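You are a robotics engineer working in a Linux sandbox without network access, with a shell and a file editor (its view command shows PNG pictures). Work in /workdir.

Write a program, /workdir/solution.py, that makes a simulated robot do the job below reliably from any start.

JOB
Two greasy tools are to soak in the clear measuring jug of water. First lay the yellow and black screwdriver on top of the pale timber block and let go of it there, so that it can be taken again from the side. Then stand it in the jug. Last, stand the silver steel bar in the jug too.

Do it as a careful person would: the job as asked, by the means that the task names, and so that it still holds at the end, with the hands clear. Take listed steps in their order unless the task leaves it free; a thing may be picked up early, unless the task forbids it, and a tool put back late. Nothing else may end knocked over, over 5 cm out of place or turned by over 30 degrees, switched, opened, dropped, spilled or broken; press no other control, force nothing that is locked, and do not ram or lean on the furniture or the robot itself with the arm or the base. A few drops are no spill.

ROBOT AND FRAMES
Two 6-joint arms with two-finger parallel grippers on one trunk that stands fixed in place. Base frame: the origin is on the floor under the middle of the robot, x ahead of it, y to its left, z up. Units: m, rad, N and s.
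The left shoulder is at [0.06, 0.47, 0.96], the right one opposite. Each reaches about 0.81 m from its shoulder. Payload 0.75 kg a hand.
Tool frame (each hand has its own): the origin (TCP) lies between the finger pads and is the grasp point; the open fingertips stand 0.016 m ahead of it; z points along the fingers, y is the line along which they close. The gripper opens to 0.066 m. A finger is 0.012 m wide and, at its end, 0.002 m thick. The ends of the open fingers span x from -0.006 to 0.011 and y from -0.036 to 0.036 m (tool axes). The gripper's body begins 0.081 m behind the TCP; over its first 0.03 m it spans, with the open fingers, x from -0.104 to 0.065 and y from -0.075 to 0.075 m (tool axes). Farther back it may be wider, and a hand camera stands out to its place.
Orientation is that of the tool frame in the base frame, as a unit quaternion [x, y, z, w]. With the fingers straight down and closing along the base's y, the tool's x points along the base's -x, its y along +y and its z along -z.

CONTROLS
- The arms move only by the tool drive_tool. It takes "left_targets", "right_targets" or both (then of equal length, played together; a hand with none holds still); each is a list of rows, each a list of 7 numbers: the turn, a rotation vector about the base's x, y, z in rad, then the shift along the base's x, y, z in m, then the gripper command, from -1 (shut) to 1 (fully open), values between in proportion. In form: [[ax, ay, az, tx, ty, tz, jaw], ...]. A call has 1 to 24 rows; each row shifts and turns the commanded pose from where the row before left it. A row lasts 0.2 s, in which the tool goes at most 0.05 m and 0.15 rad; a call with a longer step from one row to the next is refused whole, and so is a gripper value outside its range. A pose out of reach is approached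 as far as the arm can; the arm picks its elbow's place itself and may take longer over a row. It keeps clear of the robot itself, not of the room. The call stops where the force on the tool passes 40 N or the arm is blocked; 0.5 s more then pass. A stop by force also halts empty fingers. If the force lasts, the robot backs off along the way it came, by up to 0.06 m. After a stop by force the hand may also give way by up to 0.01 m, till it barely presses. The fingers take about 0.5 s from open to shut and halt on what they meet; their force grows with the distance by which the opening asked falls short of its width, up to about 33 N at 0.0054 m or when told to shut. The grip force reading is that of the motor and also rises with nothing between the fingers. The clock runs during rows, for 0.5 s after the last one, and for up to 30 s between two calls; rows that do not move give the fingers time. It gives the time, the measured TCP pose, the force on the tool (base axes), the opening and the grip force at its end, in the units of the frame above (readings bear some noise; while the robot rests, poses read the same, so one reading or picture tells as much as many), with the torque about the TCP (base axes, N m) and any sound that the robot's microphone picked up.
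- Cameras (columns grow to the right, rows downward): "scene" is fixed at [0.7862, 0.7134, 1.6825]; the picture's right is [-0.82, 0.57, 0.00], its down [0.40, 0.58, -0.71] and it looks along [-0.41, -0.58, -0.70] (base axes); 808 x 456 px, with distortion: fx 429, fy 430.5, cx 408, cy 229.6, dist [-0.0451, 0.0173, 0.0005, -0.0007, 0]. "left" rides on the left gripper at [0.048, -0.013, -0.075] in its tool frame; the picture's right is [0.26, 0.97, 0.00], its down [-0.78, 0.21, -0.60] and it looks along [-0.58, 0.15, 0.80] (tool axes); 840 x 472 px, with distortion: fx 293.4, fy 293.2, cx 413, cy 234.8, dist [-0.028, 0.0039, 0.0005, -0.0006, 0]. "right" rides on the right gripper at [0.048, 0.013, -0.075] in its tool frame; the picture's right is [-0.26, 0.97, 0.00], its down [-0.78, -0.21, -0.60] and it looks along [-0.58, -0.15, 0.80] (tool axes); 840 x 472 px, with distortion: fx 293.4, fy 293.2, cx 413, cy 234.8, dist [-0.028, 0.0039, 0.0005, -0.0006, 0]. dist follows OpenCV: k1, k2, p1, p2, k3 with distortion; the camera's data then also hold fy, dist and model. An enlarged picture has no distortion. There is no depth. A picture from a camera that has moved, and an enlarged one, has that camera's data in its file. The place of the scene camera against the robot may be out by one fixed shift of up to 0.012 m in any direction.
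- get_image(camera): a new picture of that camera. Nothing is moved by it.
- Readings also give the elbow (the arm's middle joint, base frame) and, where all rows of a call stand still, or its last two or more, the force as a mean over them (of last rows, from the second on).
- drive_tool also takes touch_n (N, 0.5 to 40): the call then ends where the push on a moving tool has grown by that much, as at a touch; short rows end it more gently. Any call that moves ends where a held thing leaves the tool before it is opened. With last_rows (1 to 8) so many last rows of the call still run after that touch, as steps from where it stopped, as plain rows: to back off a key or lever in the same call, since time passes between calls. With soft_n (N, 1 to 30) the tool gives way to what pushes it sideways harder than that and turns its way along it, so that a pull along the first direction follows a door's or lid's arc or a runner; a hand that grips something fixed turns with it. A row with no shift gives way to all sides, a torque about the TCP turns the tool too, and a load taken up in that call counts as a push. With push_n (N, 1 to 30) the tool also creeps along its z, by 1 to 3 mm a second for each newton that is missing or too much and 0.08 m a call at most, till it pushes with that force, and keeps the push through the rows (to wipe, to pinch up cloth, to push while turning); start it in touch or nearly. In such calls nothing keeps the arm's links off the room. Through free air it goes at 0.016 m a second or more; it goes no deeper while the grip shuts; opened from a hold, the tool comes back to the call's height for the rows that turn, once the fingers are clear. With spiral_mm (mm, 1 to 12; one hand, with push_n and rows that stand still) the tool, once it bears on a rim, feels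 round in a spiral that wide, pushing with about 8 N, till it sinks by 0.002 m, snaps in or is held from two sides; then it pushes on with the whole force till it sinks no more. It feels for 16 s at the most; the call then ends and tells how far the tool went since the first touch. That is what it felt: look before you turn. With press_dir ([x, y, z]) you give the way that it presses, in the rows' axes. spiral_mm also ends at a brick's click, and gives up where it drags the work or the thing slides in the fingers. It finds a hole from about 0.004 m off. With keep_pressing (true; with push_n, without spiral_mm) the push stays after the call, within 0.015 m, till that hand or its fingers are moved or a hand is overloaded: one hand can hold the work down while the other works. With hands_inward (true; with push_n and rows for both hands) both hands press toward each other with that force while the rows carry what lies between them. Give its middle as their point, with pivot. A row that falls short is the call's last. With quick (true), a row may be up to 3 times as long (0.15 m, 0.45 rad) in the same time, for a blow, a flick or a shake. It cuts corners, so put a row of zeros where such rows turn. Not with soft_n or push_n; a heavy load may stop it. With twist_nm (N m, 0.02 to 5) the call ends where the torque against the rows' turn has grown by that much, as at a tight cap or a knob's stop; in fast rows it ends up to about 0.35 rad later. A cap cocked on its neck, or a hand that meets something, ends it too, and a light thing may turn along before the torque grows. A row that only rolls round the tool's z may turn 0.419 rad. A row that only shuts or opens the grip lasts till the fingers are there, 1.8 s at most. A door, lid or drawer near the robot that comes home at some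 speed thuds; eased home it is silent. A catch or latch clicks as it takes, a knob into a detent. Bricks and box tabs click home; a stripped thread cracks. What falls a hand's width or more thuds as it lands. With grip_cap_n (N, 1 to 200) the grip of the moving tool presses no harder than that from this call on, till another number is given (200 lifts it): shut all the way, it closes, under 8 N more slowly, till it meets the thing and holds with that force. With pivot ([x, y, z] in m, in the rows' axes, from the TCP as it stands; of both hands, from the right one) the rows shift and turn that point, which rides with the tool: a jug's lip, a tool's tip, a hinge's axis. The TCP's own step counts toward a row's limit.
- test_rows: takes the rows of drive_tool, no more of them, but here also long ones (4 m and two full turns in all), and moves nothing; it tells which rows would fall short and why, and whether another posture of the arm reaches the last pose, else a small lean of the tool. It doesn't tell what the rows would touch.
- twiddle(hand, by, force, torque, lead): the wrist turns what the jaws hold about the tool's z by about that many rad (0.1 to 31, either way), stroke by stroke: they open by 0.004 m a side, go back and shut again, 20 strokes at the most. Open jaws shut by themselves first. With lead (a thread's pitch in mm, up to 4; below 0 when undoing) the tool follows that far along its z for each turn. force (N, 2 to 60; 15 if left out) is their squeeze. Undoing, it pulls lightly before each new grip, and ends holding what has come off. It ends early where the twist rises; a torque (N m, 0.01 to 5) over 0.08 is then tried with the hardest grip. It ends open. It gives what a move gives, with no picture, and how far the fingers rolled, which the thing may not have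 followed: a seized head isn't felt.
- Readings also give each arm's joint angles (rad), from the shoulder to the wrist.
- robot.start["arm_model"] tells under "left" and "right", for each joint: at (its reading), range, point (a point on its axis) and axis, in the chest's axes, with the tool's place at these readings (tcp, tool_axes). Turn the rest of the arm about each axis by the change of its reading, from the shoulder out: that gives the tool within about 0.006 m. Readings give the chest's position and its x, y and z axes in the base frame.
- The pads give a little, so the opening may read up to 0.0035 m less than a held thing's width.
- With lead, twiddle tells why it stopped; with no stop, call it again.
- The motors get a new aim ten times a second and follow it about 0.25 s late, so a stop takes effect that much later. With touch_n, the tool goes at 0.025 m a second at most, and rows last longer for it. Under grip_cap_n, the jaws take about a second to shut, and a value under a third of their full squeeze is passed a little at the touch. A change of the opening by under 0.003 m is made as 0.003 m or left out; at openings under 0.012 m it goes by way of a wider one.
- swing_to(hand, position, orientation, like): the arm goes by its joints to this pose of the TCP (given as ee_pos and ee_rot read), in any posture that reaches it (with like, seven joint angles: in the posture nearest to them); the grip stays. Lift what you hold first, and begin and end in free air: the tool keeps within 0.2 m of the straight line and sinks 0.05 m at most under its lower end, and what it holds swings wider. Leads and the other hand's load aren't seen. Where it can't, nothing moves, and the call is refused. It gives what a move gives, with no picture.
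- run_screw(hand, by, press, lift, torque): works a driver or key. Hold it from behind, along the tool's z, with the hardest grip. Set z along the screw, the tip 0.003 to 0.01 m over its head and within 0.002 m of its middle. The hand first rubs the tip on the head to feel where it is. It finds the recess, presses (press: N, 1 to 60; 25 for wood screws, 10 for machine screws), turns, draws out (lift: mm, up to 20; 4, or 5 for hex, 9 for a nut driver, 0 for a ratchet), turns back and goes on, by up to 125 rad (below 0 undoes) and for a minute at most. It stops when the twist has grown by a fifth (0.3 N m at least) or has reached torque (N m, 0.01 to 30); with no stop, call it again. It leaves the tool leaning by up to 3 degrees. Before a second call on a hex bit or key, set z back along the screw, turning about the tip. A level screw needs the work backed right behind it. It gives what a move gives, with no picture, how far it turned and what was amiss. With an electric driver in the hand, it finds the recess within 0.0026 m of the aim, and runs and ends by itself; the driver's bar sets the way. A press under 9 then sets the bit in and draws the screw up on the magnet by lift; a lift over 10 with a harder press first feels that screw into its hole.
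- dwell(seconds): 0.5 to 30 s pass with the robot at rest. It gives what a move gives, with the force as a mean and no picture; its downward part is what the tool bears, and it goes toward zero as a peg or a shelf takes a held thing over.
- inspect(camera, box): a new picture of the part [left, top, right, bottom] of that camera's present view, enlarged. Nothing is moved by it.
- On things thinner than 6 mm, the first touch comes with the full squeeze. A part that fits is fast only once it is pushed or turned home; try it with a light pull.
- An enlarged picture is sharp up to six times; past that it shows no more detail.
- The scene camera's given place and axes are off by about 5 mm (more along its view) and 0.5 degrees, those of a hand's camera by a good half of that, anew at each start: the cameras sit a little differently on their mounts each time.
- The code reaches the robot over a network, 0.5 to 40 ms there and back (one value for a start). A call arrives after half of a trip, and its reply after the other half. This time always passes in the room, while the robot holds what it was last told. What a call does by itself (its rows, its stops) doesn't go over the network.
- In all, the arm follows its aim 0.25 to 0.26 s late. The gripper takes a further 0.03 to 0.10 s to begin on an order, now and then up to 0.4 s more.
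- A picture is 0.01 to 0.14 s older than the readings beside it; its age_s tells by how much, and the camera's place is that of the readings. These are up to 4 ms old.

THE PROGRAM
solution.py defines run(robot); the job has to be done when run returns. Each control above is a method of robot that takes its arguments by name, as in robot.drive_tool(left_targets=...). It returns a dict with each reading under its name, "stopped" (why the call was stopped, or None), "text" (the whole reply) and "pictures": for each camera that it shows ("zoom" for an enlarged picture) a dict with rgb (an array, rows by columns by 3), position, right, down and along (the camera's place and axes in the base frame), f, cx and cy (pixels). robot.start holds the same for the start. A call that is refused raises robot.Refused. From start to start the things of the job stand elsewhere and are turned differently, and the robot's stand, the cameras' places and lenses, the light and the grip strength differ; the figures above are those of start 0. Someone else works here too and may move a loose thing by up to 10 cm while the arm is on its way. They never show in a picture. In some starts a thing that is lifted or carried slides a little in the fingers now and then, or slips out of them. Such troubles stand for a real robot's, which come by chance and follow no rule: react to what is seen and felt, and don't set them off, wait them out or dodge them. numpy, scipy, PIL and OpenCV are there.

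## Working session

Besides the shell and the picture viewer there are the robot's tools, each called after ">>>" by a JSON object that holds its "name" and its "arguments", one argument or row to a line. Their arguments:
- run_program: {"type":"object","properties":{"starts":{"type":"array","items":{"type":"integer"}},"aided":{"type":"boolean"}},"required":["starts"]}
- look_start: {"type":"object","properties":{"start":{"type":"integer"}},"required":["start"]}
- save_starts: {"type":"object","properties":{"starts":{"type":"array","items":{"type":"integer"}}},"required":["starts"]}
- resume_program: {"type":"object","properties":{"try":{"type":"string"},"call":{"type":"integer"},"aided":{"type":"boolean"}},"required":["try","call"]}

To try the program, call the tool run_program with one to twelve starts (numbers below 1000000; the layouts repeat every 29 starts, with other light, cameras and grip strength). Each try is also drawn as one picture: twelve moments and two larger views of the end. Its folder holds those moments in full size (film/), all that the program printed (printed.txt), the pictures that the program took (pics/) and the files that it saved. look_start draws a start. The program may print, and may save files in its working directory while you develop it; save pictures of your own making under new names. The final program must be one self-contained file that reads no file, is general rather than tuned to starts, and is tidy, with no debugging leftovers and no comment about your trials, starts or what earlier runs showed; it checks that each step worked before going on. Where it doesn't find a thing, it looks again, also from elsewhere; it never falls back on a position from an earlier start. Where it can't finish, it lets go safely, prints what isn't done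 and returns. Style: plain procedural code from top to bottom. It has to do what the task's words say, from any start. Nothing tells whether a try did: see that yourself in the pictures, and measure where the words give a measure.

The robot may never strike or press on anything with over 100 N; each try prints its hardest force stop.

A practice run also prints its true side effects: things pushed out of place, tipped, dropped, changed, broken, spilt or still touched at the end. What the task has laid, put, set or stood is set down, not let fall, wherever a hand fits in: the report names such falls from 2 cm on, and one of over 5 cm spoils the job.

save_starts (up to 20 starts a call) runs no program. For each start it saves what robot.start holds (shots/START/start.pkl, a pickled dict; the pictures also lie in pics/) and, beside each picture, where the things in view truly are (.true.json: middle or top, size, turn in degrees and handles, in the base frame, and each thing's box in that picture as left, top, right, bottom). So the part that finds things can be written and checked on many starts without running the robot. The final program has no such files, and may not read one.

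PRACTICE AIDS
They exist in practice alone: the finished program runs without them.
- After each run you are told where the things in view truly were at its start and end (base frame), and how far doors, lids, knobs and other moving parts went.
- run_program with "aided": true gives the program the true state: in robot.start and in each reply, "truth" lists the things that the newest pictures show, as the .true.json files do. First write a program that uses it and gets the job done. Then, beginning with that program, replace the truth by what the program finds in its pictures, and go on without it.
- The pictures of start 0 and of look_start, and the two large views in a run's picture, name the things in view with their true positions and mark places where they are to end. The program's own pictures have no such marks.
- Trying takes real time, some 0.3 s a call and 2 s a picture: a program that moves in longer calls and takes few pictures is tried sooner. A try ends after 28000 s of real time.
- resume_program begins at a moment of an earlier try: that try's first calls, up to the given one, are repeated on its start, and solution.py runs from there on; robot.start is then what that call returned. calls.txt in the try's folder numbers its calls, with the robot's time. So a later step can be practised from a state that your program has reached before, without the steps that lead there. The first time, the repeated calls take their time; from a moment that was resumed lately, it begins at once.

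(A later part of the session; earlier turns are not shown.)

```bash
cd /workdir && cat src/9_flow.py src/8_find.py
```

```text
# ---------------------------------------------------------------- taking and setting down


def take(plan):
    """Grip a lying tool as planned and lift it."""
    hand, name, tool = plan.hand, plan.name, TOOLS[plan.name]
    note("take", hand, name, "cost %.1f" % plan.cost, plan.held[1])  # DEBUG
    if plan.cost > TOO_DEAR:
        raise Trouble("the %s lies where no hand can grip it" % name)
    W.tools[name] = plan.lie
    park(OTHER[hand])
    travel(hand, plan.approach[0])
    grip(hand, tool.gap)
    for postures in (plan.approach[1:3], plan.approach[3:]):
        W.tag = "pregrasp " + name  # DEBUG
        score, lie = refit_tool(look(hand), name, plan.lie)
        report("pregrasp", name, lie, score)  # DEBUG
        if score < 0.28:
            raise Trouble("the %s is no longer where it was" % name)
        if drive(hand, postures, 0.05):
            raise Trouble("the fingers met something on the way to the %s" % name)
    settle(hand, plan.approach[-1], 0.002)
    note("at grasp", 1000 * (pose(hand)[0] - forward(hand, plan.approach[-1])[0]), W.reading[hand + "_ft_force"])  # DEBUG
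    grip(hand, 0.0)
    p, R = pose(hand)
    middle, direction = (plan.lie[0] - p) @ R * [1, 0, 1], unit(plan.lie[1] @ R * [1, 0, 1])
    note("gripped", opening(hand), middle, direction, W.reading[hand + "_ft_force"])  # DEBUG
    if not tool.widths[0] < opening(hand) < tool.widths[1]:
        raise Trouble("the fingers missed the %s" % name)
    W.held[hand] = (name, (middle, direction))
    del W.tools[name]
    drive(hand, plan.lift, 0.05)
    check_grip(hand)


def set_down(hand, planner):
    """Carry the held tool to where the planner puts it, lower it and let go. Tells whether there was a way."""
    name = W.held[hand][0]
    check_hold(hand)
    for _ in range(5):
        plan = planner(hand, W.held[hand])
        note("set_down", name, "cost %.1f" % plan.cost, plan.lie)  # DEBUG
        if plan.cost > TOO_DEAR:
            return False
        travel(hand, plan.approach[0], 0.1)
        if not (check_hold(hand) | check_places()):
            break
    else:
        raise Trouble("the %s keeps sliding in the fingers" % name)
    settle(hand, plan.approach[0], 0.004)
    stopped = drive(hand, plan.approach[1:], 0.05)
    check_grip(hand)
    if stopped and miss(hand, plan.approach[-1]) > 0.01:
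        raise Trouble("the %s met something on its way down" % name)
    settle(hand, plan.approach[-1], 0.002)
    note("at release", 1000 * (pose(hand)[0] - forward(hand, plan.approach[-1])[0]), W.reading[hand + "_ft_force"])  # DEBUG
    W.tag = "release " + name; look("scene", plan.lie[0]); report("before release", name, plan.lie, 0)  # DEBUG
    grip(hand, plan.gap)
    del W.held[hand]
    W.tools[name], W.last_seen[name] = plan.lie, plan.lie[0]
    drive(hand, plan.retreat, 0.05)
    return True


def holder():
    return next(iter(W.held))


def lay_on_block(name):
    """Lay a tool on the block, and see that it lies there."""
    if not W.held:
        take(plan_top_grasp(name, locate(name)))
    if not set_down(holder(), lambda hand, held: plan_laying(hand, held, block_lies(name))):
        set_down(holder(), lambda hand, held: plan_laying(hand, held, table_lies(name, pose(hand)[0])))
        raise Trouble("the %s has to be gripped anew" % name)
    lie = locate(name, jug_hand())
    if lie[0][2] < BLOCK_TOP:
        raise Trouble("the %s did not stay on the block" % name)
    W.fresh = lie


def stand_in_jug(name):
    """Take a tool from the side, stand it in the jug, and see that it stands there."""
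    if not W.held:
        if length(W.last_seen[name][:2] - W.jug[:2]) < 0.1 and stands_in_jug(name):
            return
        lie, W.fresh = W.fresh or locate(name, jug_hand()), None
        plan = plan_side_grasp(name, lie)
        if plan.cost > TOO_DEAR:
            take(plan_top_grasp(name, lie))
            lay_on_block(name)
            raise Trouble("the %s has to be gripped anew" % name)
        take(plan)
    if not set_down(holder(), plan_standing):
        lay_on_block(name)
        raise Trouble("the %s has to be gripped anew" % name)
    if not stands_in_jug(name):
        raise Trouble("the %s is not to be seen in the jug" % name)


def recover():
    """After a trouble: open the empty hands and draw them back from what they are near."""
    W.reading = W.robot.dwell(seconds=1.0)
    for hand in HANDS:
        if hand in W.held and opening(hand) < 0.003:
            del W.held[hand]
        if hand not in W.held:
            grip(hand, min(max(opening(hand), W.gap[hand]) + 0.014, FULL_OPENING))
        if clearance(hand, joints(hand), opening(hand), W.held.get(hand)) < 0.015:
            away = straight(hand, joints(hand), 0.02 * UP - 0.05 * pose(hand)[1][:, 2])
            drive(hand, away[joint_room(away) > -0.1], 0.05)


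def attempt(step, *arguments):
    """Do a step, and begin it anew after a trouble. Gives the last trouble if it never worked."""
    trouble = None
    for _ in range(8):
        try:
            if trouble:
                recover()
            step(*arguments)
            return None
        except (Trouble, W.robot.Refused) as caught:
            trouble = caught
            note("TROUBLE", caught)  # DEBUG
            print("trouble:", str(caught)[:80])  # DEBUG
    return trouble


def take_stock(robot):
    """Take over the robot's first readings."""
    start = robot.start
    W.__dict__.clear()
    W.robot, W.reading, W.random = robot, start, np.random.default_rng(0)
    W.block = W.panel = W.jug = W.fresh = None
    W.tools, W.held = {}, {}
    W.shoulder = {hand: np.add(start["chest position"], start["arm_model"][hand]["point"][1]) for hand in HANDS}
    W.stated_shoulder = dict(W.shoulder)
    W.last_seen = {name: spot(W.shoulder[hand] * 0.6, TABLE) + 0.4 * heading(0.0) for name, hand in zip(TOOLS, HANDS)}
    W.offsets = {hand: np.zeros(6) for hand in HANDS}
    W.trim = {hand: np.zeros((2, 6)) for hand in HANDS}
    W.way = {hand: np.ones(6) for hand in HANDS}
    W.aim = {hand: read_joints(hand) for hand in HANDS}
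    W.gap = {hand: FULL_OPENING for hand in HANDS}
    W.fixes = {camera: np.zeros(6) for camera in HANDS + ("scene",)}
    W.mount, W.cast = {}, {}
    for camera in W.fixes:
        p, R = read_pose(camera) if camera in HANDS else (np.zeros(3), np.eye(3))
        picture = start["pictures"][camera]
        W.mount[camera] = (R.T @ (picture["position"] - p), R.T @ picture_axes(picture))
        W.cast[camera] = colour_cast(np.asarray(picture["rgb"]))
    W.whole = {camera: make_view(camera, start["pictures"][camera]) for camera in W.fixes}


def get_ready():
    """Make the arms' aims known, as rows count from them, then survey the table."""
    for hand in HANDS:
        aim = read_joints(hand)
        W.reading = W.robot.swing_to(hand=hand, position=W.reading[hand + "_ee_pos"], orientation=W.reading[hand + "_ee_rot"],
                                     like=W.reading[hand + "_joint angles"])
        W.aim[hand] = aim
    survey()


def run(robot):
    take_stock(robot)
    steps = [("finding the block and the jug", get_ready),
             ("laying the screwdriver on the block", lay_on_block, "screwdriver"),
             ("standing the screwdriver in the jug", stand_in_jug, "screwdriver"),
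             ("standing the bar in the jug", stand_in_jug, "bar")]
    for k, (_, *step) in enumerate(steps):
        trouble = attempt(*step)
        if trouble:
            print("Not done: %s (%s)." % (", ".join(left[0] for left in steps[k:]), trouble))
            break
    for hand in HANDS:
        attempt(park, hand)


# ---------------------------------------------------------------- looking for the things


def hidden_share(places, points):
    """The share of the points that block, jug and furniture hide from each of these places."""
    rays = points[:, None] + np.linspace(0.06, 1, 40)[:, None] * (places[:, None] - points)[:, :, None]
    blocked = np.zeros(rays.shape[:-1], bool)
    if W.panel is not None:
        blocked |= (furniture_distance(rays) < 0) | (box_distance(to_local(W.block, rays), BLOCK_BOX) < 0.004)
    if W.jug is not None and length(points[0, :2] - W.jug[:2]) > JUG_RADII[1]:
        blocked |= jug_distance(rays) < 0.004
    return blocked.any(-1).mean(-1)


def framing_cost(hand, q, points):
    """How far the points lie outside the part of the hand's picture that the fingers leave free."""
    p, R, _ = forward(hand, q)
    local = ((points - p[:, None]) @ R - W.mount[hand][0]) @ W.mount[hand][1]
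    return ramp(np.abs(local[..., 1] / local[..., 2] + 0.48), 0.15, 0.45).max(-1)


def view_from(hand, points, distance, liking):
    """A view of the points from a hand's camera, from about that distance; liking rates postures and lines of sight."""
    found = [viewpoints(hand, points[0], distance + more) + (more,) for more in (0, 0.05, 0.1, 0.17, 0.25, 0.35, 0.5, 0.65)]
    q = np.concatenate([postures for postures, _, _ in found])
    costs = np.concatenate([6 * more + 5 * hidden_share(points[0] - (distance + more) * sight, points) - liking(postures, sight)
                            for postures, sight, more in found])
    costs += 3 * framing_cost(hand, q, points) + strain(q) + 0.08 * np.abs(q - joints(hand)).sum(1)
    for goal in q[np.argsort(costs)[:8]]:
        if route(hand, joints(hand), goal):
            grip(hand, FULL_OPENING)
            travel(hand, goal)
            return look(hand, points[0])
    raise Trouble("the %s camera cannot be brought to look there" % hand)


def nearer_hand(point):
    return min(HANDS, key=lambda hand: length(W.shoulder[hand] - point))


def view_from_above(hand, points, distance, dip):
    """A view from a hand's camera that dips by about that angle, with the other arm out of the way."""
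    park(OTHER[hand])
    return view_from(hand, points, distance, lambda q, sight: -2 * np.abs(np.arcsin(-sight[:, 2]) - dip))


def wide_views():
    """Views of the workplace, one after another: from the scene camera, then from the hands."""
    yield look("scene")
    for y, dip in ((0.15, 1.0), (-0.15, 1.0), (0.35, 1.2), (-0.3, 1.2), (0.05, 0.7), (-0.05, 0.7)):
        point = np.array([0.5, y, TABLE + 0.05])
        yield view_from_above(nearer_hand(point), point[None], 0.42, dip)


def find_block():
    for view in wide_views():
        place = spot_block(view)
        if place is not None:
            return place
    raise Trouble("the block is not to be seen")


def find_panel():
    views = []
    for view in wide_views():
        views.append(view)
        place = spot_panel(views)
        if place is not None:
            return place
    raise Trouble("the control panel is not to be seen")


def find_jug():
    for view in wide_views():
        guess = spot_jug([view], least=0.2)
        if guess is not None:
            middle = spot(guess, JUG_WATER)
            views = [look("scene", middle), view_from_above("right", middle[None], 0.33, 0.9)]
            place = spot_jug(views, guess)
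            if place is not None:
                return place
    raise Trouble("the jug is not to be seen")


def calibrate():
    """Look at the block from all cameras, and from each hand in four postures, and fit the calibration."""
    middle = spot(W.block, BLOCK_BOX[:, 2].mean())
    for hand in HANDS:
        park(hand)
    views = [look("scene", middle)]
    for hand in HANDS:
        for roll, dip in ((2.4, 0.7), (0.8, 1.2), (-0.8, 0.6), (-2.4, 1.0)):
            views.append(view_from(hand, middle[None], 0.36, lambda q, sight: -np.abs(q[:, 5] - roll) - 0.5 * np.abs(q[:, 3])
                                   - 2 * np.abs(np.arcsin(-sight[:, 2]) - dip)))
        park(hand)
    if not fit_calibration(views):
        raise Trouble("the views of the block do not agree")


def survey():
    """Calibrate, and find what stands on the table."""
    W.block = W.panel = W.jug = None
    for hand in HANDS:
        park(hand)
    W.block = find_block()
    W.tag = "calib"  # DEBUG
    calibrate()
    W.tag = "survey"  # DEBUG
    W.panel = find_panel()
    W.jug = find_jug()
    report("survey")  # DEBUG


def best_sighting(view, name, near=None):
    """The best match in a view for the tool lying on the table or on the block: its score and its lie."""
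    return max((spot_tool(view, name, level, near) for level in (TABLE, BLOCK_TOP)), key=lambda found: found[0])


def close_look(hand, name, lie):
    """The tool's exact lie as a hand's camera sees it from near, or None if it is not about there."""
    W.tag = "close " + name  # DEBUG
    for dip in (1.57, 1.57, 1.1):
        score, seen = best_sighting(view_from_above(hand, middle_and_ends(name, lie), 0.26, dip), name, lie[0])
        report("close", name, seen, score)  # DEBUG
        if score < 0.5:
            return None
        if score > 0.72 and length(seen[0] - lie[0]) < 0.04:
            return seen
        lie = seen
    return None


def search_views(near):
    """Views in which a tool may show, one after another, beginning near that point."""
    x, y = grid((-0.22, 0.02), (-0.38, -0.12, 0.14, 0.4))
    tiles = spot(W.panel, TABLE) + np.c_[x, y, 0 * x]
    tiles = np.r_[[near], tiles[np.argsort(length(tiles - near))]]
    for tile in tiles:
        W.tag = "search"  # DEBUG
        yield look("scene", tile)
    for tile in tiles:
        W.tag = "search"  # DEBUG
        yield view_from_above(nearer_hand(tile), tile[None], 0.3, 1.45)


def locate(name, hand=None):
    """Find a tool that lies on the table or on the block, and measure its lie with that hand or the nearer one."""
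    near = W.last_seen[name]
    W.tools.pop(name, None)
    for each in HANDS:
        park(each)
    refuted = []
    for view in search_views(near):
        score, lie = best_sighting(view, name)
        report("sighting", name, lie, score)  # DEBUG
        if score > 0.55 and not any(length(lie[0] - point) < 0.03 for point in refuted):
            refuted.append(lie[0])
            lie = close_look(hand or nearer_hand(lie[0]), name, lie)
            if lie is not None:
                W.last_seen[name] = lie[0]
                return lie
    raise Trouble("the %s is not to be found" % name)


def stands_in_jug(name):
    """Look whether the tool stands in the jug, and note how."""
    W.tag = "standing " + name  # DEBUG
    middle = spot(W.jug, JUG_RIM - 0.01)
    for hand in HANDS:
        park(hand)
    views = [look("scene", middle)]
    for dip in (1.2, 0.7):
        views.append(view_from_above("right", middle[None], 0.26, dip))
        score, lie = spot_standing(views, name)
        report("standing", name, lie, score)  # DEBUG
        if score > 0.3:
            W.tools[name] = lie
            return True
    return False


def shifted_hold(lie, angle, slide):
    """A held tool's lie in the tool frame after it has turned about the pads and slid along itself."""
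    direction = apply(turn(1, angle), lie[1])
    return PAD + apply(turn(1, angle), lie[0] - PAD) + np.asarray(slide)[..., None] * direction, direction


def check_hold(hand):
    """See with all cameras how the tool lies in the fingers. Tells whether it has moved in them."""
    name, lie = W.held[hand]
    p, R = pose(hand)
    points = p + middle_and_ends(name, lie) @ R.T
    W.tag = "hold " + name  # DEBUG
    views = [view_from(OTHER[hand], points, 0.42, lambda q, sight: 3 * np.abs(sight @ R[:, 1]) - 2 * sight[:, 2]),
             look("scene", points[0]), look(hand)]
    turned = np.stack(grid(np.radians(np.arange(-111, 112, 1.5)), 0.0))
    slid = np.stack(grid(np.radians(np.arange(-30, 31, 2)), np.outer((-1, 1), np.arange(0.016, 0.1, 0.008))))
    angle, slide = np.c_[turned, slid]
    middles, directions = (v @ R.T for v in shifted_hold(lie, angle, slide))
    scores = -0.15 * ramp(np.abs(angle), 0, 0.15) - 0.4 * (slide != 0)
    for view in views:
        toward = unit(view.place - p - middles)
        side = np.cross(directions, toward)
        aside, onward = grid(np.linspace(-0.006, 0.006, 9), (-0.004, 0, 0.004))
        part = np.max([tool_score(view, name, p + middles + a * unit(side) + b * directions, directions, 0.1) - 8 * abs(a)
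                       for a, b in zip(aside * (0.4 if view.camera == hand else 1), onward)], 0)
        scores = scores + (part - 0.3) * ramp(length(side), 0.3, 0.6) * (0.5 + 0.7 * np.abs(toward @ R[:, 1]))
        note("  view", view.number, "best %.2f at %.0f %.0f; as was %.2f" % (part.max(), np.degrees(angle[part.argmax()]), 1000 * slide[part.argmax()], part[74]))  # DEBUG
    k = scores.argmax()
    report("hold %.0f %.0f" % (np.degrees(angle[k]), 1000 * slide[k]), name, (p + middles[k], directions[k]), scores[k])  # DEBUG
    moved = scores[k] > 0.1 and (abs(angle[k]) > 0.09 or slide[k] != 0)
    if moved:
        W.held[hand] = (name, shifted_hold(lie, angle[k], slide[k]))
    park(OTHER[hand])
    check_grip(hand)
    return moved


def check_places():
    """See that the block and the jug are still where they were, else find them anew. Tells whether one has moved."""
    W.tag = "places"  # DEBUG
    block_view, jug_view = look("scene", spot(W.block, BLOCK_TOP)), look("scene", spot(W.jug, JUG_WATER))
    block, jug = spot_block(block_view), spot_jug([jug_view], W.jug)
    note("places", block, W.block, block_score(block_view, W.block, 0.008), jug, W.jug)  # DEBUG
    moved = False
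    if block is not None and block_score(block_view, block, 0.008) > block_score(block_view, W.block, 0.008) + 0.15:
        W.block, moved = fit_block([block_view], block), True
    if jug is not None and length(jug[:2] - W.jug[:2]) > 0.008:
        W.jug, moved = jug, True
    if moved: print("block or jug moved")  # DEBUG
    return moved
```

```bash
cd /workdir && cat src/7_plan.py src/6_spot.py
```

```text
# ---------------------------------------------------------------- planning how to take and set down


def strain(q):
    """The cost of postures that are near the joints' limits or stretched out."""
    room = joint_room(q)
    return np.where(room > 0, ramp(room, 0.25, 0.0) + ramp(q[..., 2], 1.1, 0.45), np.inf)


def tightness(room):
    """The cost of passing things so closely."""
    return np.where(room > 0.002, 4 * ramp(room, 0.018, 0.002) ** 2, TOO_DEAR + 3 - 1000 * room)


def total_costs(costs, added_costs, batch=30):
    """Add further costs to those of the candidates that may still turn out the cheapest; the others become endless."""
    totals, order = np.full(len(costs), np.inf), np.argsort(costs)
    for first in range(0, min(len(order), 300), batch):
        some = order[first:first + batch]
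        if costs[some[0]] >= totals.min():
            break
        totals[some] = costs[some] + added_costs(some)
    return totals


def cheapest(costs, added_costs, batch=30):
    totals = total_costs(costs, added_costs, batch)
    return totals.argmin(), totals.min()


def plan_grasp(hand, name, lie, grips, slants, flips=(1, -1)):
    """The best way to grip a lying tool at one of these places along it, with the fingers at one of these slants to it."""
    tool = TOOLS[name]
    s, slant, flip, lean = grid(grips, np.radians(slants), flips, np.radians([0, 6, -6, 13, -13, 21, -21, 30, -30]))
    onward = -np.sign(s)[:, None] * lie[1]
    R = frame(onward, -UP) @ turn(0, lean) @ turn(2, slant) @ facing(0.0, 0.0, flip * np.pi / 2)
    lowest = (R[:, 2] @ (finger_points(tool.gap, FINGER[:1, 0]).reshape(-1, 3) - PAD).T).min(1)
    depth = np.maximum((np.interp(s, *tool.profile) - 0.0015 + lowest) / R[:, 2, 2], 0.004)
    p = lie[0] + s[:, None] * lie[1] - apply(R, PAD) - depth[:, None] * R[:, :, 2]
    q = joints_for(hand, p, R)
    away, up = straight(hand, q, -0.065 * R[:, :, 2]), straight(hand, q, 0.04 * UP, 2)
    path = np.concatenate([q[:, None], away, up], 1)
    costs = (strain(path).max(1) + 2 * np.abs(lean) + np.abs(slant - slant[0]) + 20 * np.abs(s - s[0])
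             + np.where(depth < 0.016, 2 * ramp(depth, 0.011, 0.016), np.inf))
    k, cost = cheapest(costs, lambda some: tightness(clearance(hand, path[some], tool.gap, resting=True).min(1)))
    return SimpleNamespace(cost=cost, hand=hand, name=name, lie=lie, approach=[*away[k, ::-1], q[k]], lift=up[k],
                           held=(name, ((lie[0] - p[k]) @ R[k], lie[1] @ R[k])))


def block_lies(name):
    """Ways for a tool to lie on the block, and their costs: off its middle, near its edges or over them."""
    x, y, yaw = grid((0, -0.03, 0.03), (0, -0.022, 0.022), np.radians(np.arange(0, 360, 10)))
    middles, directions = np.c_[x, y, 0 * x + BLOCK_TOP + TOOLS[name].height], heading(yaw)
    along = np.r_[TOOLS[name].middle_grips[0], TOOLS[name].profile[0][0] + 0.02, TOOLS[name].profile[0][-1]]
    inside = (BLOCK_BOX[1, :2] - np.abs(middles[:, None] + along[:, None] * directions[:, None])[..., :2]).min(-1)
    costs = 10 * np.hypot(x, y) + ramp(inside, np.array([0.05, 0.02, 0.02]), np.array([0.02, -0.02, -0.03])) @ [3, 1, 1.5]
    return from_local(W.block, middles), heading(yaw + W.block[2]), costs


def table_lies(name, near):
    """Ways for a tool to lie on a free part of the table, and their costs."""
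    x, y, yaw = grid(*[np.arange(-0.3, 0.31, 0.05)] * 2, np.radians(np.arange(0, 360, 20)))
    middles = spot(near, TABLE + TOOLS[name].height) + np.c_[x, y, 0 * x]
    inside = (middles[:, :2] - W.panel[:2] - TABLE_AREA[0]).min(1)
    free = (inside > 0.08) & (room_distance(middles, 0.08) > 0.07)
    return middles[free], heading(yaw[free]), (3 * np.hypot(x, y) + ramp(inside, 0.15, 0.08))[free]


def plan_laying(hand, held, lies):
    """The best of these lies for the held tool, such that the hand by the jug can take it again from the side."""
    name, (middle, direction) = held
    tool = TOOLS[name]
    k, roll = grid(np.arange(len(lies[0])), np.radians([0, 12, -12, 25, -25, 180]))
    under = np.cross(direction, [0, 1, 0]) * np.sign(direction[0])
    R = frame(lies[1][k], -UP) @ turn(0, roll) @ frame(direction, under).T
    lowest = (R[:, 2] @ (finger_points(tool.gap, FINGER[:2, 0]).reshape(-1, 3) - middle).T).min(1) + tool.height
    drop = np.maximum(0.002 - lowest, 0.001)
    q = joints_for(hand, lies[0][k] + drop[:, None] * UP - apply(R, middle), R)
    up = straight(hand, q, 0.05 * UP - 0.015 * R[:, :, 2])
    path = np.concatenate([up[:, ::-1], q[:, None]], 1)

    def added_costs(some):
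        cost = tightness(clearance(hand, path[some[0]], tool.gap, held, resting=True).min())
        if cost > TOO_DEAR:
            return cost
        return cost + min(plan_grasp(jug_hand(), name, (lies[0][k[some[0]]], lies[1][k[some[0]]]), tool.end_grips[:1], tool.slants).cost, 8)

    costs = lies[2][k] + strain(path).max(1) + 2 * np.abs(np.sin(roll)) + np.where(drop < 0.015, 200 * drop, np.inf)
    best, cost = cheapest(costs, added_costs, 1)
    return SimpleNamespace(cost=cost, approach=path[best], retreat=up[best], gap=tool.gap, lie=(lies[0][k[best]], lies[1][k[best]]))


def jug_hand():
    return min(HANDS, key=lambda hand: length(W.shoulder[hand][:2] - W.jug[:2]) + 0.1 * (hand == "left"))


def leaning(name, feet, toward):
    """The angle at which a tool leans on the jug's wall toward that yaw, with its foot so far from the jug's middle."""
    ahead = dot(feet, heading(toward))
    radius = JUG_RADII[1] - 0.002 - max(TOOLS[name].profile[1])
    return np.arctan2(np.sqrt(np.maximum(radius ** 2 - dot(feet, feet) + ahead ** 2, 0)) - ahead, JUG_RIM - JUG_FLOOR)


def standing_paths(hand, held, choices):
    """For each set of choices: the way into the jug and out of it, the tool's lie in the end, and the cost."""
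    name, (middle, direction) = held
    toward, behind, aside, slack, drop, swing, pour, entry = choices.T
    half, sign = TOOLS[name].profile[0][-1], np.sign(middle @ direction)
    bearing = yaw_of(spot(W.jug) - W.shoulder[hand])
    feet = apply(turn(2, toward), np.c_[-behind, aside, 0 * aside])
    lean = leaning(name, feet, toward)
    R = frame(-heading(toward, lean - slack - np.pi / 2), heading(bearing + swing))
    R = R @ frame(sign * direction, np.cross(direction, [0, 1, 0]) * np.sign(direction[0])).T
    # The tool goes in tilted toward the arm, which takes less reach, and is righted as it sinks.
    out = np.array([1, 0.85, 0.65, 0.45, 0.25, 0.1, 0])
    tilted = turn(2, bearing) @ turn(1, -pour[:, None] * out) @ turn(2, -bearing) @ R[:, None]
    low = spot(W.jug, JUG_FLOOR + drop) + feet
    high = spot(W.jug, JUG_RIM + 0.028) + entry[:, None] * heading(bearing)
    inward = joints_for(hand, low[:, None] + out[:, None] * (high - low)[:, None] - apply(tilted, middle + sign * half * direction), tilted)
    # The open fingers follow the screwdriver's handle till it rests on the rim, so as not to roll it as they leave.
    follow = (name == "screwdriver") * (slack * (half + length(middle)) + 0.003)
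    aside_path = straight(hand, inward[:, -1], follow[:, None] * heading(toward), 1)
    outward = np.concatenate([inward[:, -1:], aside_path, straight(hand, aside_path[:, 0], 0.015 * UP - 0.075 * R[:, :, 2])], 1)
    rising = heading(toward, lean - np.pi / 2)
    costs = (strain(np.concatenate([inward, outward], 1)).max(1) + 0.4 * pour + 90 * drop + 20 * np.abs(aside)
             + (slack / 0.22) ** 2 + ramp(lean, 0.36, 0.5) + np.where(lean - slack > 0.07, 0, np.inf))
    if name == "screwdriver":
        costs += 3 * ramp(np.cos(toward - bearing), 0.1, -1.0) + ramp(behind, 0.035, 0.0)
    return inward, outward, (spot(low, JUG_FLOOR) + half * rising, -sign * rising), costs


def plan_standing(hand, held):
    """The best way to stand the held tool in the jug. The screwdriver is to lean out of the bar's way."""
    low = np.array([-4, 0.0, -0.022, 0.03, 0.002, -np.pi, 0.0, -0.03])
    high = np.array([4, 0.034, 0.022, 0.28, 0.013, np.pi, 1.1, 0.02])
    step = np.minimum(1.5 * (high - low), 2.5)
    width = 2 * np.interp(-held[1][0] @ held[1][1], *TOOLS[held[0]].profile)
    gap = 1.4 * width + 0.006

    def costs_of(choices):
        inward, outward, _, costs = standing_paths(hand, held, choices)
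        within_reach = np.isfinite(costs)
        at_bottom = np.zeros(len(costs))
        at_bottom[within_reach] = tightness(clearance(hand, inward[within_reach, -1], width, held, resting=True))
        return total_costs(costs + at_bottom, lambda some: tightness(np.minimum(
            clearance(hand, inward[some], width, held, resting=True).min(1), clearance(hand, outward[some], gap).min(1))) - at_bottom[some])

    trials = W.random.uniform(low, high, (6000, 8))
    for spread in (0.15, 0.12, 0.09, 0.06, 0.04, 0):
        totals = costs_of(trials)
        cost, parents = totals.min(), trials[np.argsort(totals)[np.arange(90) ** 2 // 1500]]
        trials = np.clip(np.r_[parents[:1], parents[1:] + spread * step * W.random.normal(size=(89, 8))], low, high)
    inward, outward, lies, _ = standing_paths(hand, held, trials[:1])
    W.choice = trials[0]  # DEBUG
    return SimpleNamespace(cost=cost, approach=inward[0], retreat=outward[0], gap=gap, lie=(lies[0][0], lies[1][0]))


def plan_top_grasp(name, lie):
    """The best way for either hand to take a tool from above, near its centre of gravity."""
    return min((plan_grasp(hand, name, lie, TOOLS[name].middle_grips, (90, 75, 105, 60, 120)) for hand in HANDS),
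               key=lambda plan: plan.cost)


def plan_side_grasp(name, lie):
    """The best way to take a tool from the side, by one end, such that it can be stood in the jug."""
    tool = TOOLS[name]
    plans, costs = [], []
    for hand, s, slant, flip in zip(*grid(HANDS, tool.end_grips, tool.slants, (1, -1))):
        plans.append(plan_grasp(str(hand), name, lie, [s], [slant], [flip]))
        costs.append(plans[-1].cost + 0.02 * abs(slant - tool.slants[0]) + (hand != jug_hand()) + 0.8)
    k, cost = cheapest(np.array(costs), lambda some: max(plan_standing(plans[some[0]].hand, plans[some[0]].held).cost - 0.8, 0), 1)
    plans[k].cost = cost
    return plans[k]


# ---------------------------------------------------------------- telling the things in pictures


def seen_mean(values, seen):
    """The mean of the values that were seen; it fades where most were not."""
    return (values * seen).sum(-1) / np.maximum(seen.sum(-1), 0.6 * seen.shape[-1])


def panel_score(views, places):
    points = spot(places, TABLE)[..., None, :] + PANEL_MARKS[:, :3]
    matches = []
    for view in views:
        tint, seen = probe(view, view.tint, points)
        matches.append(seen * ramp(dot(unit(tint), unit(PANEL_MARKS[:, 3:])), 0.75, 0.92) * ramp(length(tint), 0.2, 0.5))
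    return (0.8 * np.max(matches, 0) + 0.2 * np.mean(matches, 0)).mean(-1)


def spot_panel(views):
    """The control panel's place, or None."""
    places = np.stack(grid(np.arange(0.35, 0.85, 0.003), np.arange(-0.1, 0.55, 0.003), 0.0), -1)
    place = np.median(best_of(lambda some: panel_score(views, some), places, 7), 0)
    note("panel", place, panel_score(views, place))  # DEBUG
    return place if panel_score(views, place) > 0.55 else None


def jug_score(view, places):
    """How well the water's edge, the rim, the near half of the foot and the two sides show."""
    axis = spot(places)[..., None, :]
    near = yaw_of(view.place - axis)
    parts = []
    for z, half_arc, count in ((JUG_WATER, 3.04, 30), (JUG_RIM, 3.0, 20), (TABLE + 0.001, 1.1, 9)):
        angles = near + np.linspace(-half_arc, half_arc, count)
        radius = jug_radius(z) + (-0.0015 if z == JUG_WATER else 0.001)
        parts.append(edge_match(view, axis + z * UP + radius * heading(angles), heading(angles + np.pi / 2)))
    side, z = grid((-1, 1), np.linspace(TABLE + 0.015, JUG_RIM - 0.02, 7))
    outward = heading(near + side * np.arccos(np.minimum(0.056 / length((view.place - axis)[..., :2]), 1)))
    parts.append(edge_match(view, axis + z[:, None] * UP + (jug_radius(z)[:, None] + 0.001) * outward, UP + 0.055 * outward))
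    return seen_mean(*np.concatenate(parts, -1))


def handle_score(view, places):
    """How well the jug's handle and spout show."""
    side, z = grid((-1, 1), np.linspace(TABLE + 0.025, TABLE + 0.11, 8))
    middles = placed(places, np.c_[0 * z + 0.096, 0 * z, z])
    across = unit(np.cross(UP, middles - view.place))
    half_width = 0.0105 - 0.004 * dot(across, heading(places[..., 2:])) ** 2
    handle = edge_match(view, middles + (side * half_width)[..., None] * across, UP)
    angles = np.linspace(-0.6, 0.6, 10)
    lip = placed(places, JUG_RIM * UP - (JUG_RADII[1] + spout_bulge(angles))[:, None] * heading(angles))
    return seen_mean(*np.concatenate([handle, edge_match(view, lip, unit(np.gradient(lip, axis=-2)))], -1))


def spot_jug(views, near=None, least=0.42):
    """The jug's place and the yaw of its handle, or None."""
    def score(places):
        return np.mean([jug_score(view, places) for view in views], 0)

    middle, reach = ((0.5, -0.08), 0.34) if near is None else (near[:2], 0.14)
    places = middle + np.stack(grid(*[np.arange(-reach, reach, 0.004)] * 2), -1)
    place = refine(score, best_of(score, places)[0], 0.002, 4)
    note("jug", place, [round(float(jug_score(view, place)), 2) for view in views])  # DEBUG
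    if score(place) < least:
        return None
    turned = np.stack(grid(*place, np.arange(0, 2 * np.pi, 0.02)), -1)
    return best_of(lambda some: np.sum([handle_score(view, some) for view in views], 0), turned)[0]


def tool_score(view, name, middles, directions, doubt=0.45, lowest=0.0):
    """How much a view looks like the tool at each of these places, about 1 at best.

    Hidden marks that would speak against the tool count with the weight of the doubt.
    Marks under the lowest height count as hidden.
    """
    toward = view.place - middles
    side = unit(np.cross(directions, toward))
    axes = np.stack([directions + 0 * side, side, np.cross(side, directions)], -2)
    total = 0
    for kind, weight, first, last, offsets in TOOLS[name].marks:
        s, offset, sign = grid(np.linspace(first, last, 3 + int((last - first) / 0.012)), offsets, (-1, 1))
        bulge = np.sqrt(np.maximum(np.interp(s, *TOOLS[name].profile) ** 2 - offset ** 2, 0))
        points = middles[..., None, :] + np.c_[s, sign * offset, bulge] @ axes
        if kind == "lengthwise":
            values, seen = edge_match(view, points, directions[..., None, :])
        else:
            values, seen = probe(view, getattr(view, kind), points)
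        total = total + weight * np.where(seen & (points[..., 2] > lowest), values, 0.4 if weight > 0 else doubt).mean(-1)
    return total


def as_lie(values):
    """A tool's middle and direction from x, y, z, yaw and dip."""
    return values[..., :3], heading(values[..., 3], values[..., 4])


def bare_table(view):
    """A copy of a view in which the block, the jug and the furniture count as hidden."""
    corners = np.stack(grid((0, 1), (0, 1), (0, 1)), -1), np.arange(3)
    angle, z = grid(np.arange(0, 6.2, 0.4), (TABLE, JUG_RIM))
    bare = SimpleNamespace(**{**vars(view), "free": view.free.copy()})
    things = [from_local(W.block, BLOCK_BOX[corners]), spot(W.jug, z) + jug_radius(z)[:, None] * heading(angle)]
    for points in things + [from_local(W.panel, box[corners]) for box in FURNITURE_BOXES[[0, 3]]]:
        if depth_of(view, points).min() > 0.02:
            cv2.fillConvexPoly(bare.free, outline_of(view, points), 0)
    return bare


def tool_guesses(view, name, level, near):
    """Places (x, y, z, yaw, dip) at which a view hints at the tool lying at that level."""
    low, high = W.panel[:2] + TABLE_AREA if near is None else (near[:2] - 0.16, near[:2] + 0.16)
    points = np.stack(grid(*map(np.arange, low + 0.015, high, (0.003, 0.003)), level + TOOLS[name].height), -1)
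    if level > TABLE:
        points = points[box_distance(to_local(W.block, points), BLOCK_BOX) < 0.04]
    else:
        points = points[(furniture_distance(points) > 0) & (np.min([length(points - W.shoulder[h]) for h in HANDS], 0) < 0.68)]
    points = points[depth_of(view, points) / view.focal[0] < TOOLS[name].coarsest]
    hint, seen = probe(view, view.busy if name == "bar" else view.yellow, points)
    k, yaw = grid(np.flatnonzero(seen & (hint > 0.4)), np.arange(0, 2 * np.pi, 0.07))
    guesses = np.c_[points[k] + 0.01 * heading(yaw), yaw, 0 * yaw]
    if name == "bar":
        for s in (-0.01, 0.045, -0.055):
            middles, directions = as_lie(guesses)
            guesses = guesses[edge_match(view, middles + s * directions, directions)[0] > 0.25]
    else:
        middles, directions = as_lie(guesses)
        guesses = guesses[probe(view, view.dark, middles - 0.045 * directions)[0] > 0.3]
    return guesses


def spot_tool(view, name, level, near=None):
    """The best match in a view for the tool lying at that level: its score and its lie."""
    if level == TABLE:
        view = bare_table(view)

    def score(values):
        return tool_score(view, name, *as_lie(values))

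    guesses = tool_guesses(view, name, level, near)
    if not len(guesses):
        return 0.0, None
    guesses, matches = best_of(score, guesses, 2000), []
    while len(guesses) and len(matches) < 4:
        matches.append(refine(score, guesses[0], np.array([0.003, 0.003, 0, 0.04, 0]), 5))
        alike = (length(guesses[:, :2] - guesses[0, :2]) < 0.04) & (np.cos(guesses[:, 3] - guesses[0, 3]) > 0.8)
        guesses = guesses[~alike]
    W.matches = [(m, score(m)) for m in matches]  # DEBUG
    best = best_of(score, np.array(matches))[0]
    return score(best), as_lie(best)


def standing_lie(name, values):
    """A tool's lie in the jug from its foot's place about the jug's middle, the yaw and angle of its lean, and which end is up."""
    rising = heading(values[..., 2], values[..., 3] - np.pi / 2)
    return spot(W.jug, JUG_FLOOR) + spot(values) + TOOLS[name].profile[0][-1] * rising, values[..., 4:] * rising


def spot_standing(views, name):
    """The best match for the tool leaning in the jug: its score and its lie."""
    def score(values):
        return np.mean([tool_score(view, name, *standing_lie(name, values), 0.1, JUG_WATER) for view in views], 0)

    feet = np.arange(-0.045, 0.046, 0.015)
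    values = np.stack(grid(feet, feet, np.arange(0, 2 * np.pi, 0.05), 0.0, TOOLS[name].ends_up), -1)
    values = values[length(values[:, :2]) < 0.048]
    values[:, 3] = leaning(name, spot(values), values[:, 2])
    matches = [refine(score, guess, np.array([0.003, 0.003, 0.04, 0.025, 0]), 5) for guess in best_of(score, values, 4)]
    best = best_of(score, np.array(matches))[0]
    return score(best), standing_lie(name, best)


def refit_tool(view, name, lie):
    """The best match in a view for the tool within millimetres of this lie: its score and its lie."""
    best = refine(lambda values: tool_score(view, name, *as_lie(values), 0.1), np.r_[lie[0], yaw_of(lie[1]), 0.0],
                  np.array([0.0015, 0.0015, 0, 0.015, 0]), 3)
    return tool_score(view, name, *as_lie(best), 0.1), as_lie(best)
```

```bash
cd /workdir && cat src/4_cam.py dev/debug.py dev/off.py dev/ed.py dev/notes.sh dev/v_tag.py dev/v_hold.py build.sh; ls runs
```

```text
# ---------------------------------------------------------------- pictures


def picture_axes(picture):
    return np.stack([picture["right"], picture["down"], picture["along"]], 1)


def corrected_mount(camera):
    """Place and axes of a camera: in the base frame for the scene's, in the tool frame for a hand's."""
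    place, axes = W.mount[camera]
    return place + W.fixes[camera][:3], Rotation.from_rotvec(W.fixes[camera][3:]).as_matrix() @ axes


def camera_pose(camera, readings):
    """Place and axes of a camera at these readings of the arms' joints."""
    place, axes = corrected_mount(camera)
    if camera == "scene":
        return place, axes
    p, R, _ = forward(camera, readings[camera] + W.offsets[camera])
    return p + R @ place, R @ axes


def outline_of(view, corners):
    return cv2.convexHull(project(view, corners).astype(np.int32))


def place_view(view):
    """Give a view its camera's calibrated pose, and for each pixel the depth up to which the robot leaves it free."""
    view.place, view.axes = camera_pose(view.camera, view.joints)
    ring = heading(np.arange(0, 6.2, 0.52)) @ view.axes.T
    parts = []
    for hand in HANDS:
        p, R, elbow = forward(hand, view.joints[hand] + W.offsets[hand])
        for depths in (FINGER[:2, 0], FINGER[1:, 0]):
            parts += [corners for corners in p + finger_points(view.gaps[hand], depths) @ R.T
                      if hand == view.camera or depth_of(view, corners).min() > 0.02]
        if hand != view.camera:
            links = np.linspace([W.shoulder[hand] - 0.1 * UP, elbow], [elbow, p - WRIST_TO_TCP * R[:, 2]], 12)
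            centres = np.concatenate([p + HAND_BALLS[:, :3] @ R.T, links.reshape(-1, 3)])
            radii = np.r_[HAND_BALLS[:, 3], np.full(24, 0.035)]
            parts += [centre + radius * ring for centre, radius in zip(centres, radii) if depth_of(view, centre) > 0.06]
    free = np.full(view.rgb.shape[:2], 3, np.float32)
    for corners in sorted(parts, key=lambda part: -depth_of(view, part).min()):
        cv2.fillConvexPoly(free, outline_of(view, corners), depth_of(view, corners).min())
    view.free = cv2.erode(free, np.ones((7, 7), np.uint8), borderValue=0)
    return view


def ramp(values, zero, one):
    return np.clip((values - zero) / (one - zero), 0, 1)


def tints(rgb):
    """Red against green and green against blue, whatever the brightness."""
    return -np.diff(np.log(rgb.astype(np.float32) + 10), axis=-1)


def colour_cast(rgb):
    """The tints that grey things have in a camera's pictures."""
    tint = tints(rgb)[(rgb.min(-1) > 50) & (rgb.max(-1) < 245)]
    return np.median(tint[tint.sum(1) < np.percentile(tint.sum(1), 25) + 0.2], 0)


def add_colours(view):
    """Give a view maps, from 0 to 1, of the colours that things are told by."""
    view.light = view.rgb.astype(np.float32) / 255
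    view.edges, view.busy = edge_maps(view.light)
    view.tint = cv2.GaussianBlur(tints(view.rgb), (0, 0), 0.8) - W.cast[view.camera]
    red, green = view.tint[..., 0], view.tint[..., 1]
    view.yellow = ramp(green, 0.33, 0.5) * ramp(np.abs(red - 0.1), 0.3, 0.2)
    view.dark = ramp(view.light.max(-1), 0.7, 0.4) * ramp(length(view.tint), 0.35, 0.2)
    view.wood = ramp(red + green, 0.1, 0.25) * ramp(green, 0.55, 0.4) * ramp(red, 0.5, 0.35) * ramp(red, -0.08, 0.0)
    return view


def edge_maps(light):
    """The direction of edges, as vectors of twice their angle and up to 1 long, and their strength from 0 to 1."""
    soft = cv2.GaussianBlur(light, (0, 0), 0.8)
    gx, gy = cv2.Sobel(soft, -1, 1, 0), cv2.Sobel(soft, -1, 0, 1)
    tensor = cv2.GaussianBlur(np.stack([dot(gy, gy) - dot(gx, gx), -2 * dot(gx, gy), dot(gx, gx) + dot(gy, gy)], -1), (0, 0), 1.2)
    faint = 0.004 + 5 * np.percentile(tensor[..., 2][(light.max(-1) > 0.3) & (light.max(-1) < 0.95)], 30)
    return tensor[..., :2] / (tensor[..., 2:] + faint), ramp(np.log1p(tensor[..., 2] / faint), 0.2, 4.5)


def make_view(camera, picture):
    view = SimpleNamespace(camera=camera, rgb=np.asarray(picture["rgb"]), dist=picture.get("dist"),
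                           focal=np.array([picture["f"], picture.get("fy", picture["f"])]),
                           middle=np.array([picture["cx"], picture["cy"]]),
                           joints={hand: read_joints(hand) for hand in HANDS},
                           gaps={hand: opening(hand) for hand in HANDS})
    if camera != "scene":
        R = picture_axes(picture) @ W.mount[camera][1].T
        view.joints[camera] = read_joints(camera, picture["position"] - R @ W.mount[camera][0], R)
    return add_colours(place_view(view))


def depth_of(view, points):
    return (points - view.place) @ view.axes[:, 2]


def project(view, points):
    """Pixels at which points appear."""
    local = (points - view.place) @ view.axes
    xy = np.clip(local[..., :2] / np.maximum(local[..., 2:], 0.004), -8, 8)
    if view.dist is not None:
        k1, k2, p1, p2 = view.dist[:4]
        square = np.minimum(dot(xy, xy), 4)[..., None]
        xy = xy * (1 + k1 * square + k2 * square ** 2 + 2 * (xy @ [p2, p1])[..., None]) + square * [p2, p1]
    return xy * view.focal + view.middle


def sample(image, pixels):
    """Values of an image at pixels of any shape; 0 outside it."""
    flat = pixels.reshape(-1, 2).astype(np.float32)
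    padded = np.concatenate([flat, np.zeros((1024 - len(flat) % 1024, 2), np.float32)])
    values = cv2.remap(image, padded.reshape(-1, 1024, 2), None, cv2.INTER_LINEAR)
    return values.reshape((-1,) + image.shape[2:])[:len(flat)].reshape(pixels.shape[:-1] + image.shape[2:])


def look(camera, middle=None):
    """A new view from a camera: all of it, or the part round a point, enlarged to show millimetres."""
    if middle is not None:
        whole = W.whole[camera]
        whole.place, whole.axes = camera_pose(camera, {hand: read_joints(hand) for hand in HANDS})
        zoom = depth_of(whole, middle) / whole.focal[0] / PIXEL
        if zoom > 1.5:
            size = np.array(whole.rgb.shape[1::-1])
            half = size / 2 / zoom
            centre = np.clip(project(whole, middle), half, size - half)
            reply = W.robot.inspect(camera=camera, box=[int(v) for v in np.r_[centre - half, centre + half]])
            return keep(make_view(camera, reply["pictures"]["zoom"]), reply)  # DEBUG
            return make_view(camera, reply["pictures"]["zoom"])
    reply = W.robot.get_image(camera=camera)
    return keep(make_view(camera, reply["pictures"][camera]), reply)  # DEBUG
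    return make_view(camera, reply["pictures"][camera])


def viewpoints(hand, target, distance):
    """Free postures from which a hand's camera sees the target past its fingers, and their lines of sight."""
    place, axes = W.mount[hand]
    bearing = yaw_of(target - W.shoulder[hand])
    R = facing(*grid(bearing + np.radians(np.arange(-60, 61, 20)), np.radians(np.arange(5, 100, 10)),
                     np.radians(np.arange(0, 360, 20))))
    sight = apply(R, unit(axes[:, 2] - 0.42 * axes[:, 1]))
    q = joints_for(hand, target - distance * sight - apply(R, place), R)
    good = joint_room(q) > 0.08
    good[good] = clearance(hand, q[good], FULL_OPENING, other=joints) > 0.045
    return q[good], sight[good]



import pickle, copy, time
np.set_printoptions(suppress=True, precision=3, linewidth=220)
_F = []; _N = [0]; _T0 = time.time(); _TRUTH = {}; _SHIFT = [np.zeros(3)]
def note(*a):
    if not _F: _F.append(open("notes.txt", "w"))
    print("%6.1f" % getattr(W, "reading", {}).get("clock", 0), *a, file=_F[0], flush=True)
def keep(view, reply=None):
    _N[0] += 1
    view.number = _N[0]
    view.truth = (reply or {}).get("truth"); view.tag = getattr(W, "tag", "")
    for t in view.truth or []: _TRUTH[t["name"]] = t
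    state = {k: v for k, v in W.__dict__.items() if k not in ("robot", "whole", "random", "views", "errors")}
    slim = SimpleNamespace(**{k: v for k, v in view.__dict__.items() if not (isinstance(v, np.ndarray) and v.size > 10000)})
    slim.png = cv2.imencode(".png", view.rgb)[1]
    pickle.dump((slim, state), open("view%03d.pkl" % _N[0], "wb"))
    return view
def truth(name):
    key = {"bar": "extension bar"}.get(name, name)
    hits = [t for n, t in _TRUTH.items() if key in n]
    return hits[0] if hits else None
def report(what, name=None, lie=None, score=0):
    if what == "survey":
        note("survey block", W.block, "jug", W.jug, "panel", W.panel)
        if truth("timber") and truth("jug"):
            _SHIFT[0] = np.r_[W.block[:2] - truth("timber")["centre"][:2], 0]
            t = truth("jug")
            note("  shift", 1000 * _SHIFT[0], "jug error", 1000 * (spot(W.jug) - _SHIFT[0] - t["centre"] + .0155 * heading(np.radians(t["yaw"])))[:2], (np.degrees(W.jug[2]) - t["yaw"] + 180) % 360 - 180)
        return
    t = truth(name)
    if lie is None or not t:
        return note(what, name, "#%d score %.2f" % (_N[0], score), *(lie or ()))
    note(what, name, "#%d score %.2f" % (_N[0], score), *lie, "ERR", (1000 * (lie[0] - _SHIFT[0] - t["centre"])).round(1), "yaw %.0f" % ((np.degrees(yaw_of(lie[1])) - t["yaw"] + 180) % 360 - 180),
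         {k: v for k, v in t.items() if k not in ("name", "centre", "yaw", "box", "top")})
import sys,glob,pickle,numpy as np,cv2,time,os
sys.path.insert(0,'/workdir/dev')
from util import mosaic,load
import types
def build(parts=None):
    files=sorted(glob.glob('/workdir/src/[1-9]*.py'))
    src=''.join(open(f).read() for f in files)
    S=types.ModuleType('sol'); S.note=lambda *a:None; S.keep=lambda v,r=None:v
    open('/tmp/sol_off.py','w').write(src)
    exec(compile(src,'/tmp/sol_off.py','exec'),S.__dict__)
    return S
def views(run):
    out=[]
    for f in sorted(glob.glob(f'/workdir/runs/{run}/view*.pkl')):
        v,st=pickle.load(open(f,'rb')); v.state=st; out.append(v)
        if hasattr(v,'png'): v.rgb=cv2.imdecode(v.png,1)
    return out
def setstate(S,st):
    import copy
    S.W.__dict__.clear(); S.W.__dict__.update(copy.deepcopy({k:v for k,v in st.items() if k!='reading'})); S.W.reading=st['reading']; S.W.random=np.random.default_rng(0)
def tru(vs,name):
    for v in vs:
        for t in v.truth or []:
            if name in t['name']: return t
def place(t): return np.r_[t['centre'][:2],np.radians(t['yaw'])]
np.set_printoptions(suppress=True,precision=3,linewidth=200)
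def prep(S,run):
    vs=views(run); setstate(S,vs[0].state)
    if not hasattr(S.W,'stated_shoulder'): S.W.stated_shoulder=dict(S.W.shoulder)
    if not hasattr(S.W,'cast'): S.W.cast={v.camera:S.colour_cast(v.rgb) for v in vs[:3]}
    for v in vs:
        if v.dist is None and run<'011':
            k=min(1,abs((.88-v.place[2])/v.axes[2,2])/v.focal[0]/S.PIXEL)
            v.rgb=cv2.resize(v.rgb,None,fx=k,fy=k,interpolation=cv2.INTER_LINEAR); v.focal=v.focal*k; v.middle=(v.middle+.5)*k-.5
    for v in vs: S.add_colours(S.place_view(v))
    return vs
def dots(im,px,col,sc=1,r=1):
    for p in px.reshape(-1,2):
        if np.abs(p).max()<5000: cv2.circle(im,(int(round((p[0]+.5)*sc-.5)),int(round((p[1]+.5)*sc-.5))),r,col,-1)
def calibrated(S,run):
    vs=prep(S,run); W=S.W
    W.offsets,W.fixes,W.block,W.shoulder=pickle.load(open(f'/workdir/runs/{run}/cal.pk','rb'))
    for v in vs: S.place_view(v)
    shift=np.r_[(W.block-place(tru(vs,'timber')))[:2],0]
    return vs,shift
def crop(S,v,middle,radius,size=400):
    c=S.project(v,middle); r=v.focal[0]*radius/S.depth_of(v,middle); k=size/(2*r)
    im=cv2.warpAffine(v.rgb,np.array([[k,0,size/2-k*c[0]],[0,k,size/2-k*c[1]]]),(size,size),flags=cv2.INTER_CUBIC)
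    return im,lambda P:(S.project(v,P)-c)*k+size/2
RUNS=[os.path.basename(r) for r in sorted(glob.glob('/workdir/runs/010_*'))]
def live(S,v):
    """set the state of the moment at which view v was taken"""
    setstate(S,v.state); S.add_colours(S.place_view(v)); return v
def outline(S,im,pr,v,name,lie,col=(255,0,0)):
    a,r=S.TOOLS[name].profile; s=np.linspace(a[0],a[-1],24); side=S.unit(np.cross(lie[1],v.place-lie[0]))
    for g in(-1,1): dots(im,pr(lie[0]+s[:,None]*lie[1]+g*np.interp(s,a,r)[:,None]*side),col)

def sub(p,a,b):
    p='/workdir/src/'+p; s=open(p).read(); assert s.count(a)>=1,(p,a); open(p,'w').write(s.replace(a,b))
def between(p,a,b,new):
    p='/workdir/src/'+p; s=open(p).read(); i=s.index(a); j=s.index(b,i) if b else len(s); open(p,'w').write(s[:i]+new+s[j:])
#!/bin/bash
# usage: notes.sh pattern rundirs...
pat=$1; shift
for r in "$@"; do echo "== $r"; grep -E "$pat" $r/notes.txt | sed "s/'size': \[[^]]*\], //; s/, 'handles.*//; s/'foot_top_z'://; s/array//g; s/  */ /g" | cut -c1-200; done
from off import *
S=build(); W=S.W
ims=[]
for run in sys.argv[4:]:
  run=os.path.basename(run)
  for v in views(run):
    if eval(sys.argv[1]):
        live(S,v); c=eval(sys.argv[2])
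        im,pr=crop(S,v,np.array(c),float(sys.argv[3]),320); cv2.putText(im,'%s %d %s'%(run[9:],v.number,v.camera),(3,15),0,.5,(0,255,0),2); ims.append(im)
mosaic(ims,min(6,len(ims)),'/workdir/pics/a.png')
from off import *
S=build(); W=S.W
ims=[]
for run in sys.argv[2:]:
  for v in views(run):
    if v.tag.startswith('hold') and eval(sys.argv[1]):
        live(S,v); hand=next(iter(W.held)); name,lie=W.held[hand]; p,R=S.pose(hand); lie=(p+R@lie[0],R@lie[1])
        im,pr=crop(S,v,lie[0],.13,320); outline(S,im,pr,v,name,lie); cv2.putText(im,'%d %s'%(v.number,v.camera),(3,15),0,.5,(0,255,0),2); ims.append(im)
mosaic(ims,6,'/workdir/pics/a.png')
#!/bin/bash
cd /workdir; cat src/[1-9]_*.py dev/debug.py > solution.py; python -m pyflakes solution.py 2>/dev/null; python -c "import ast;ast.parse(open('/workdir/solution.py').read())"; wc -l solution.py
003_start0
004_start0
004_start14
004_start2
004_start24
005_start0
006_start0
006_start14
007_start2
008_start1
009_start1
009_start3
010_start0
010_start1
010_start10
010_start13
010_start2
010_start3
010_start6
010_start7
011_start0
012_start0
013_start1
013_start14
013_start2
013_start24
013_start26
013_start3
014_start14
014_start18
014_start19
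014_start27
014_start4
014_start5
015_start14
```

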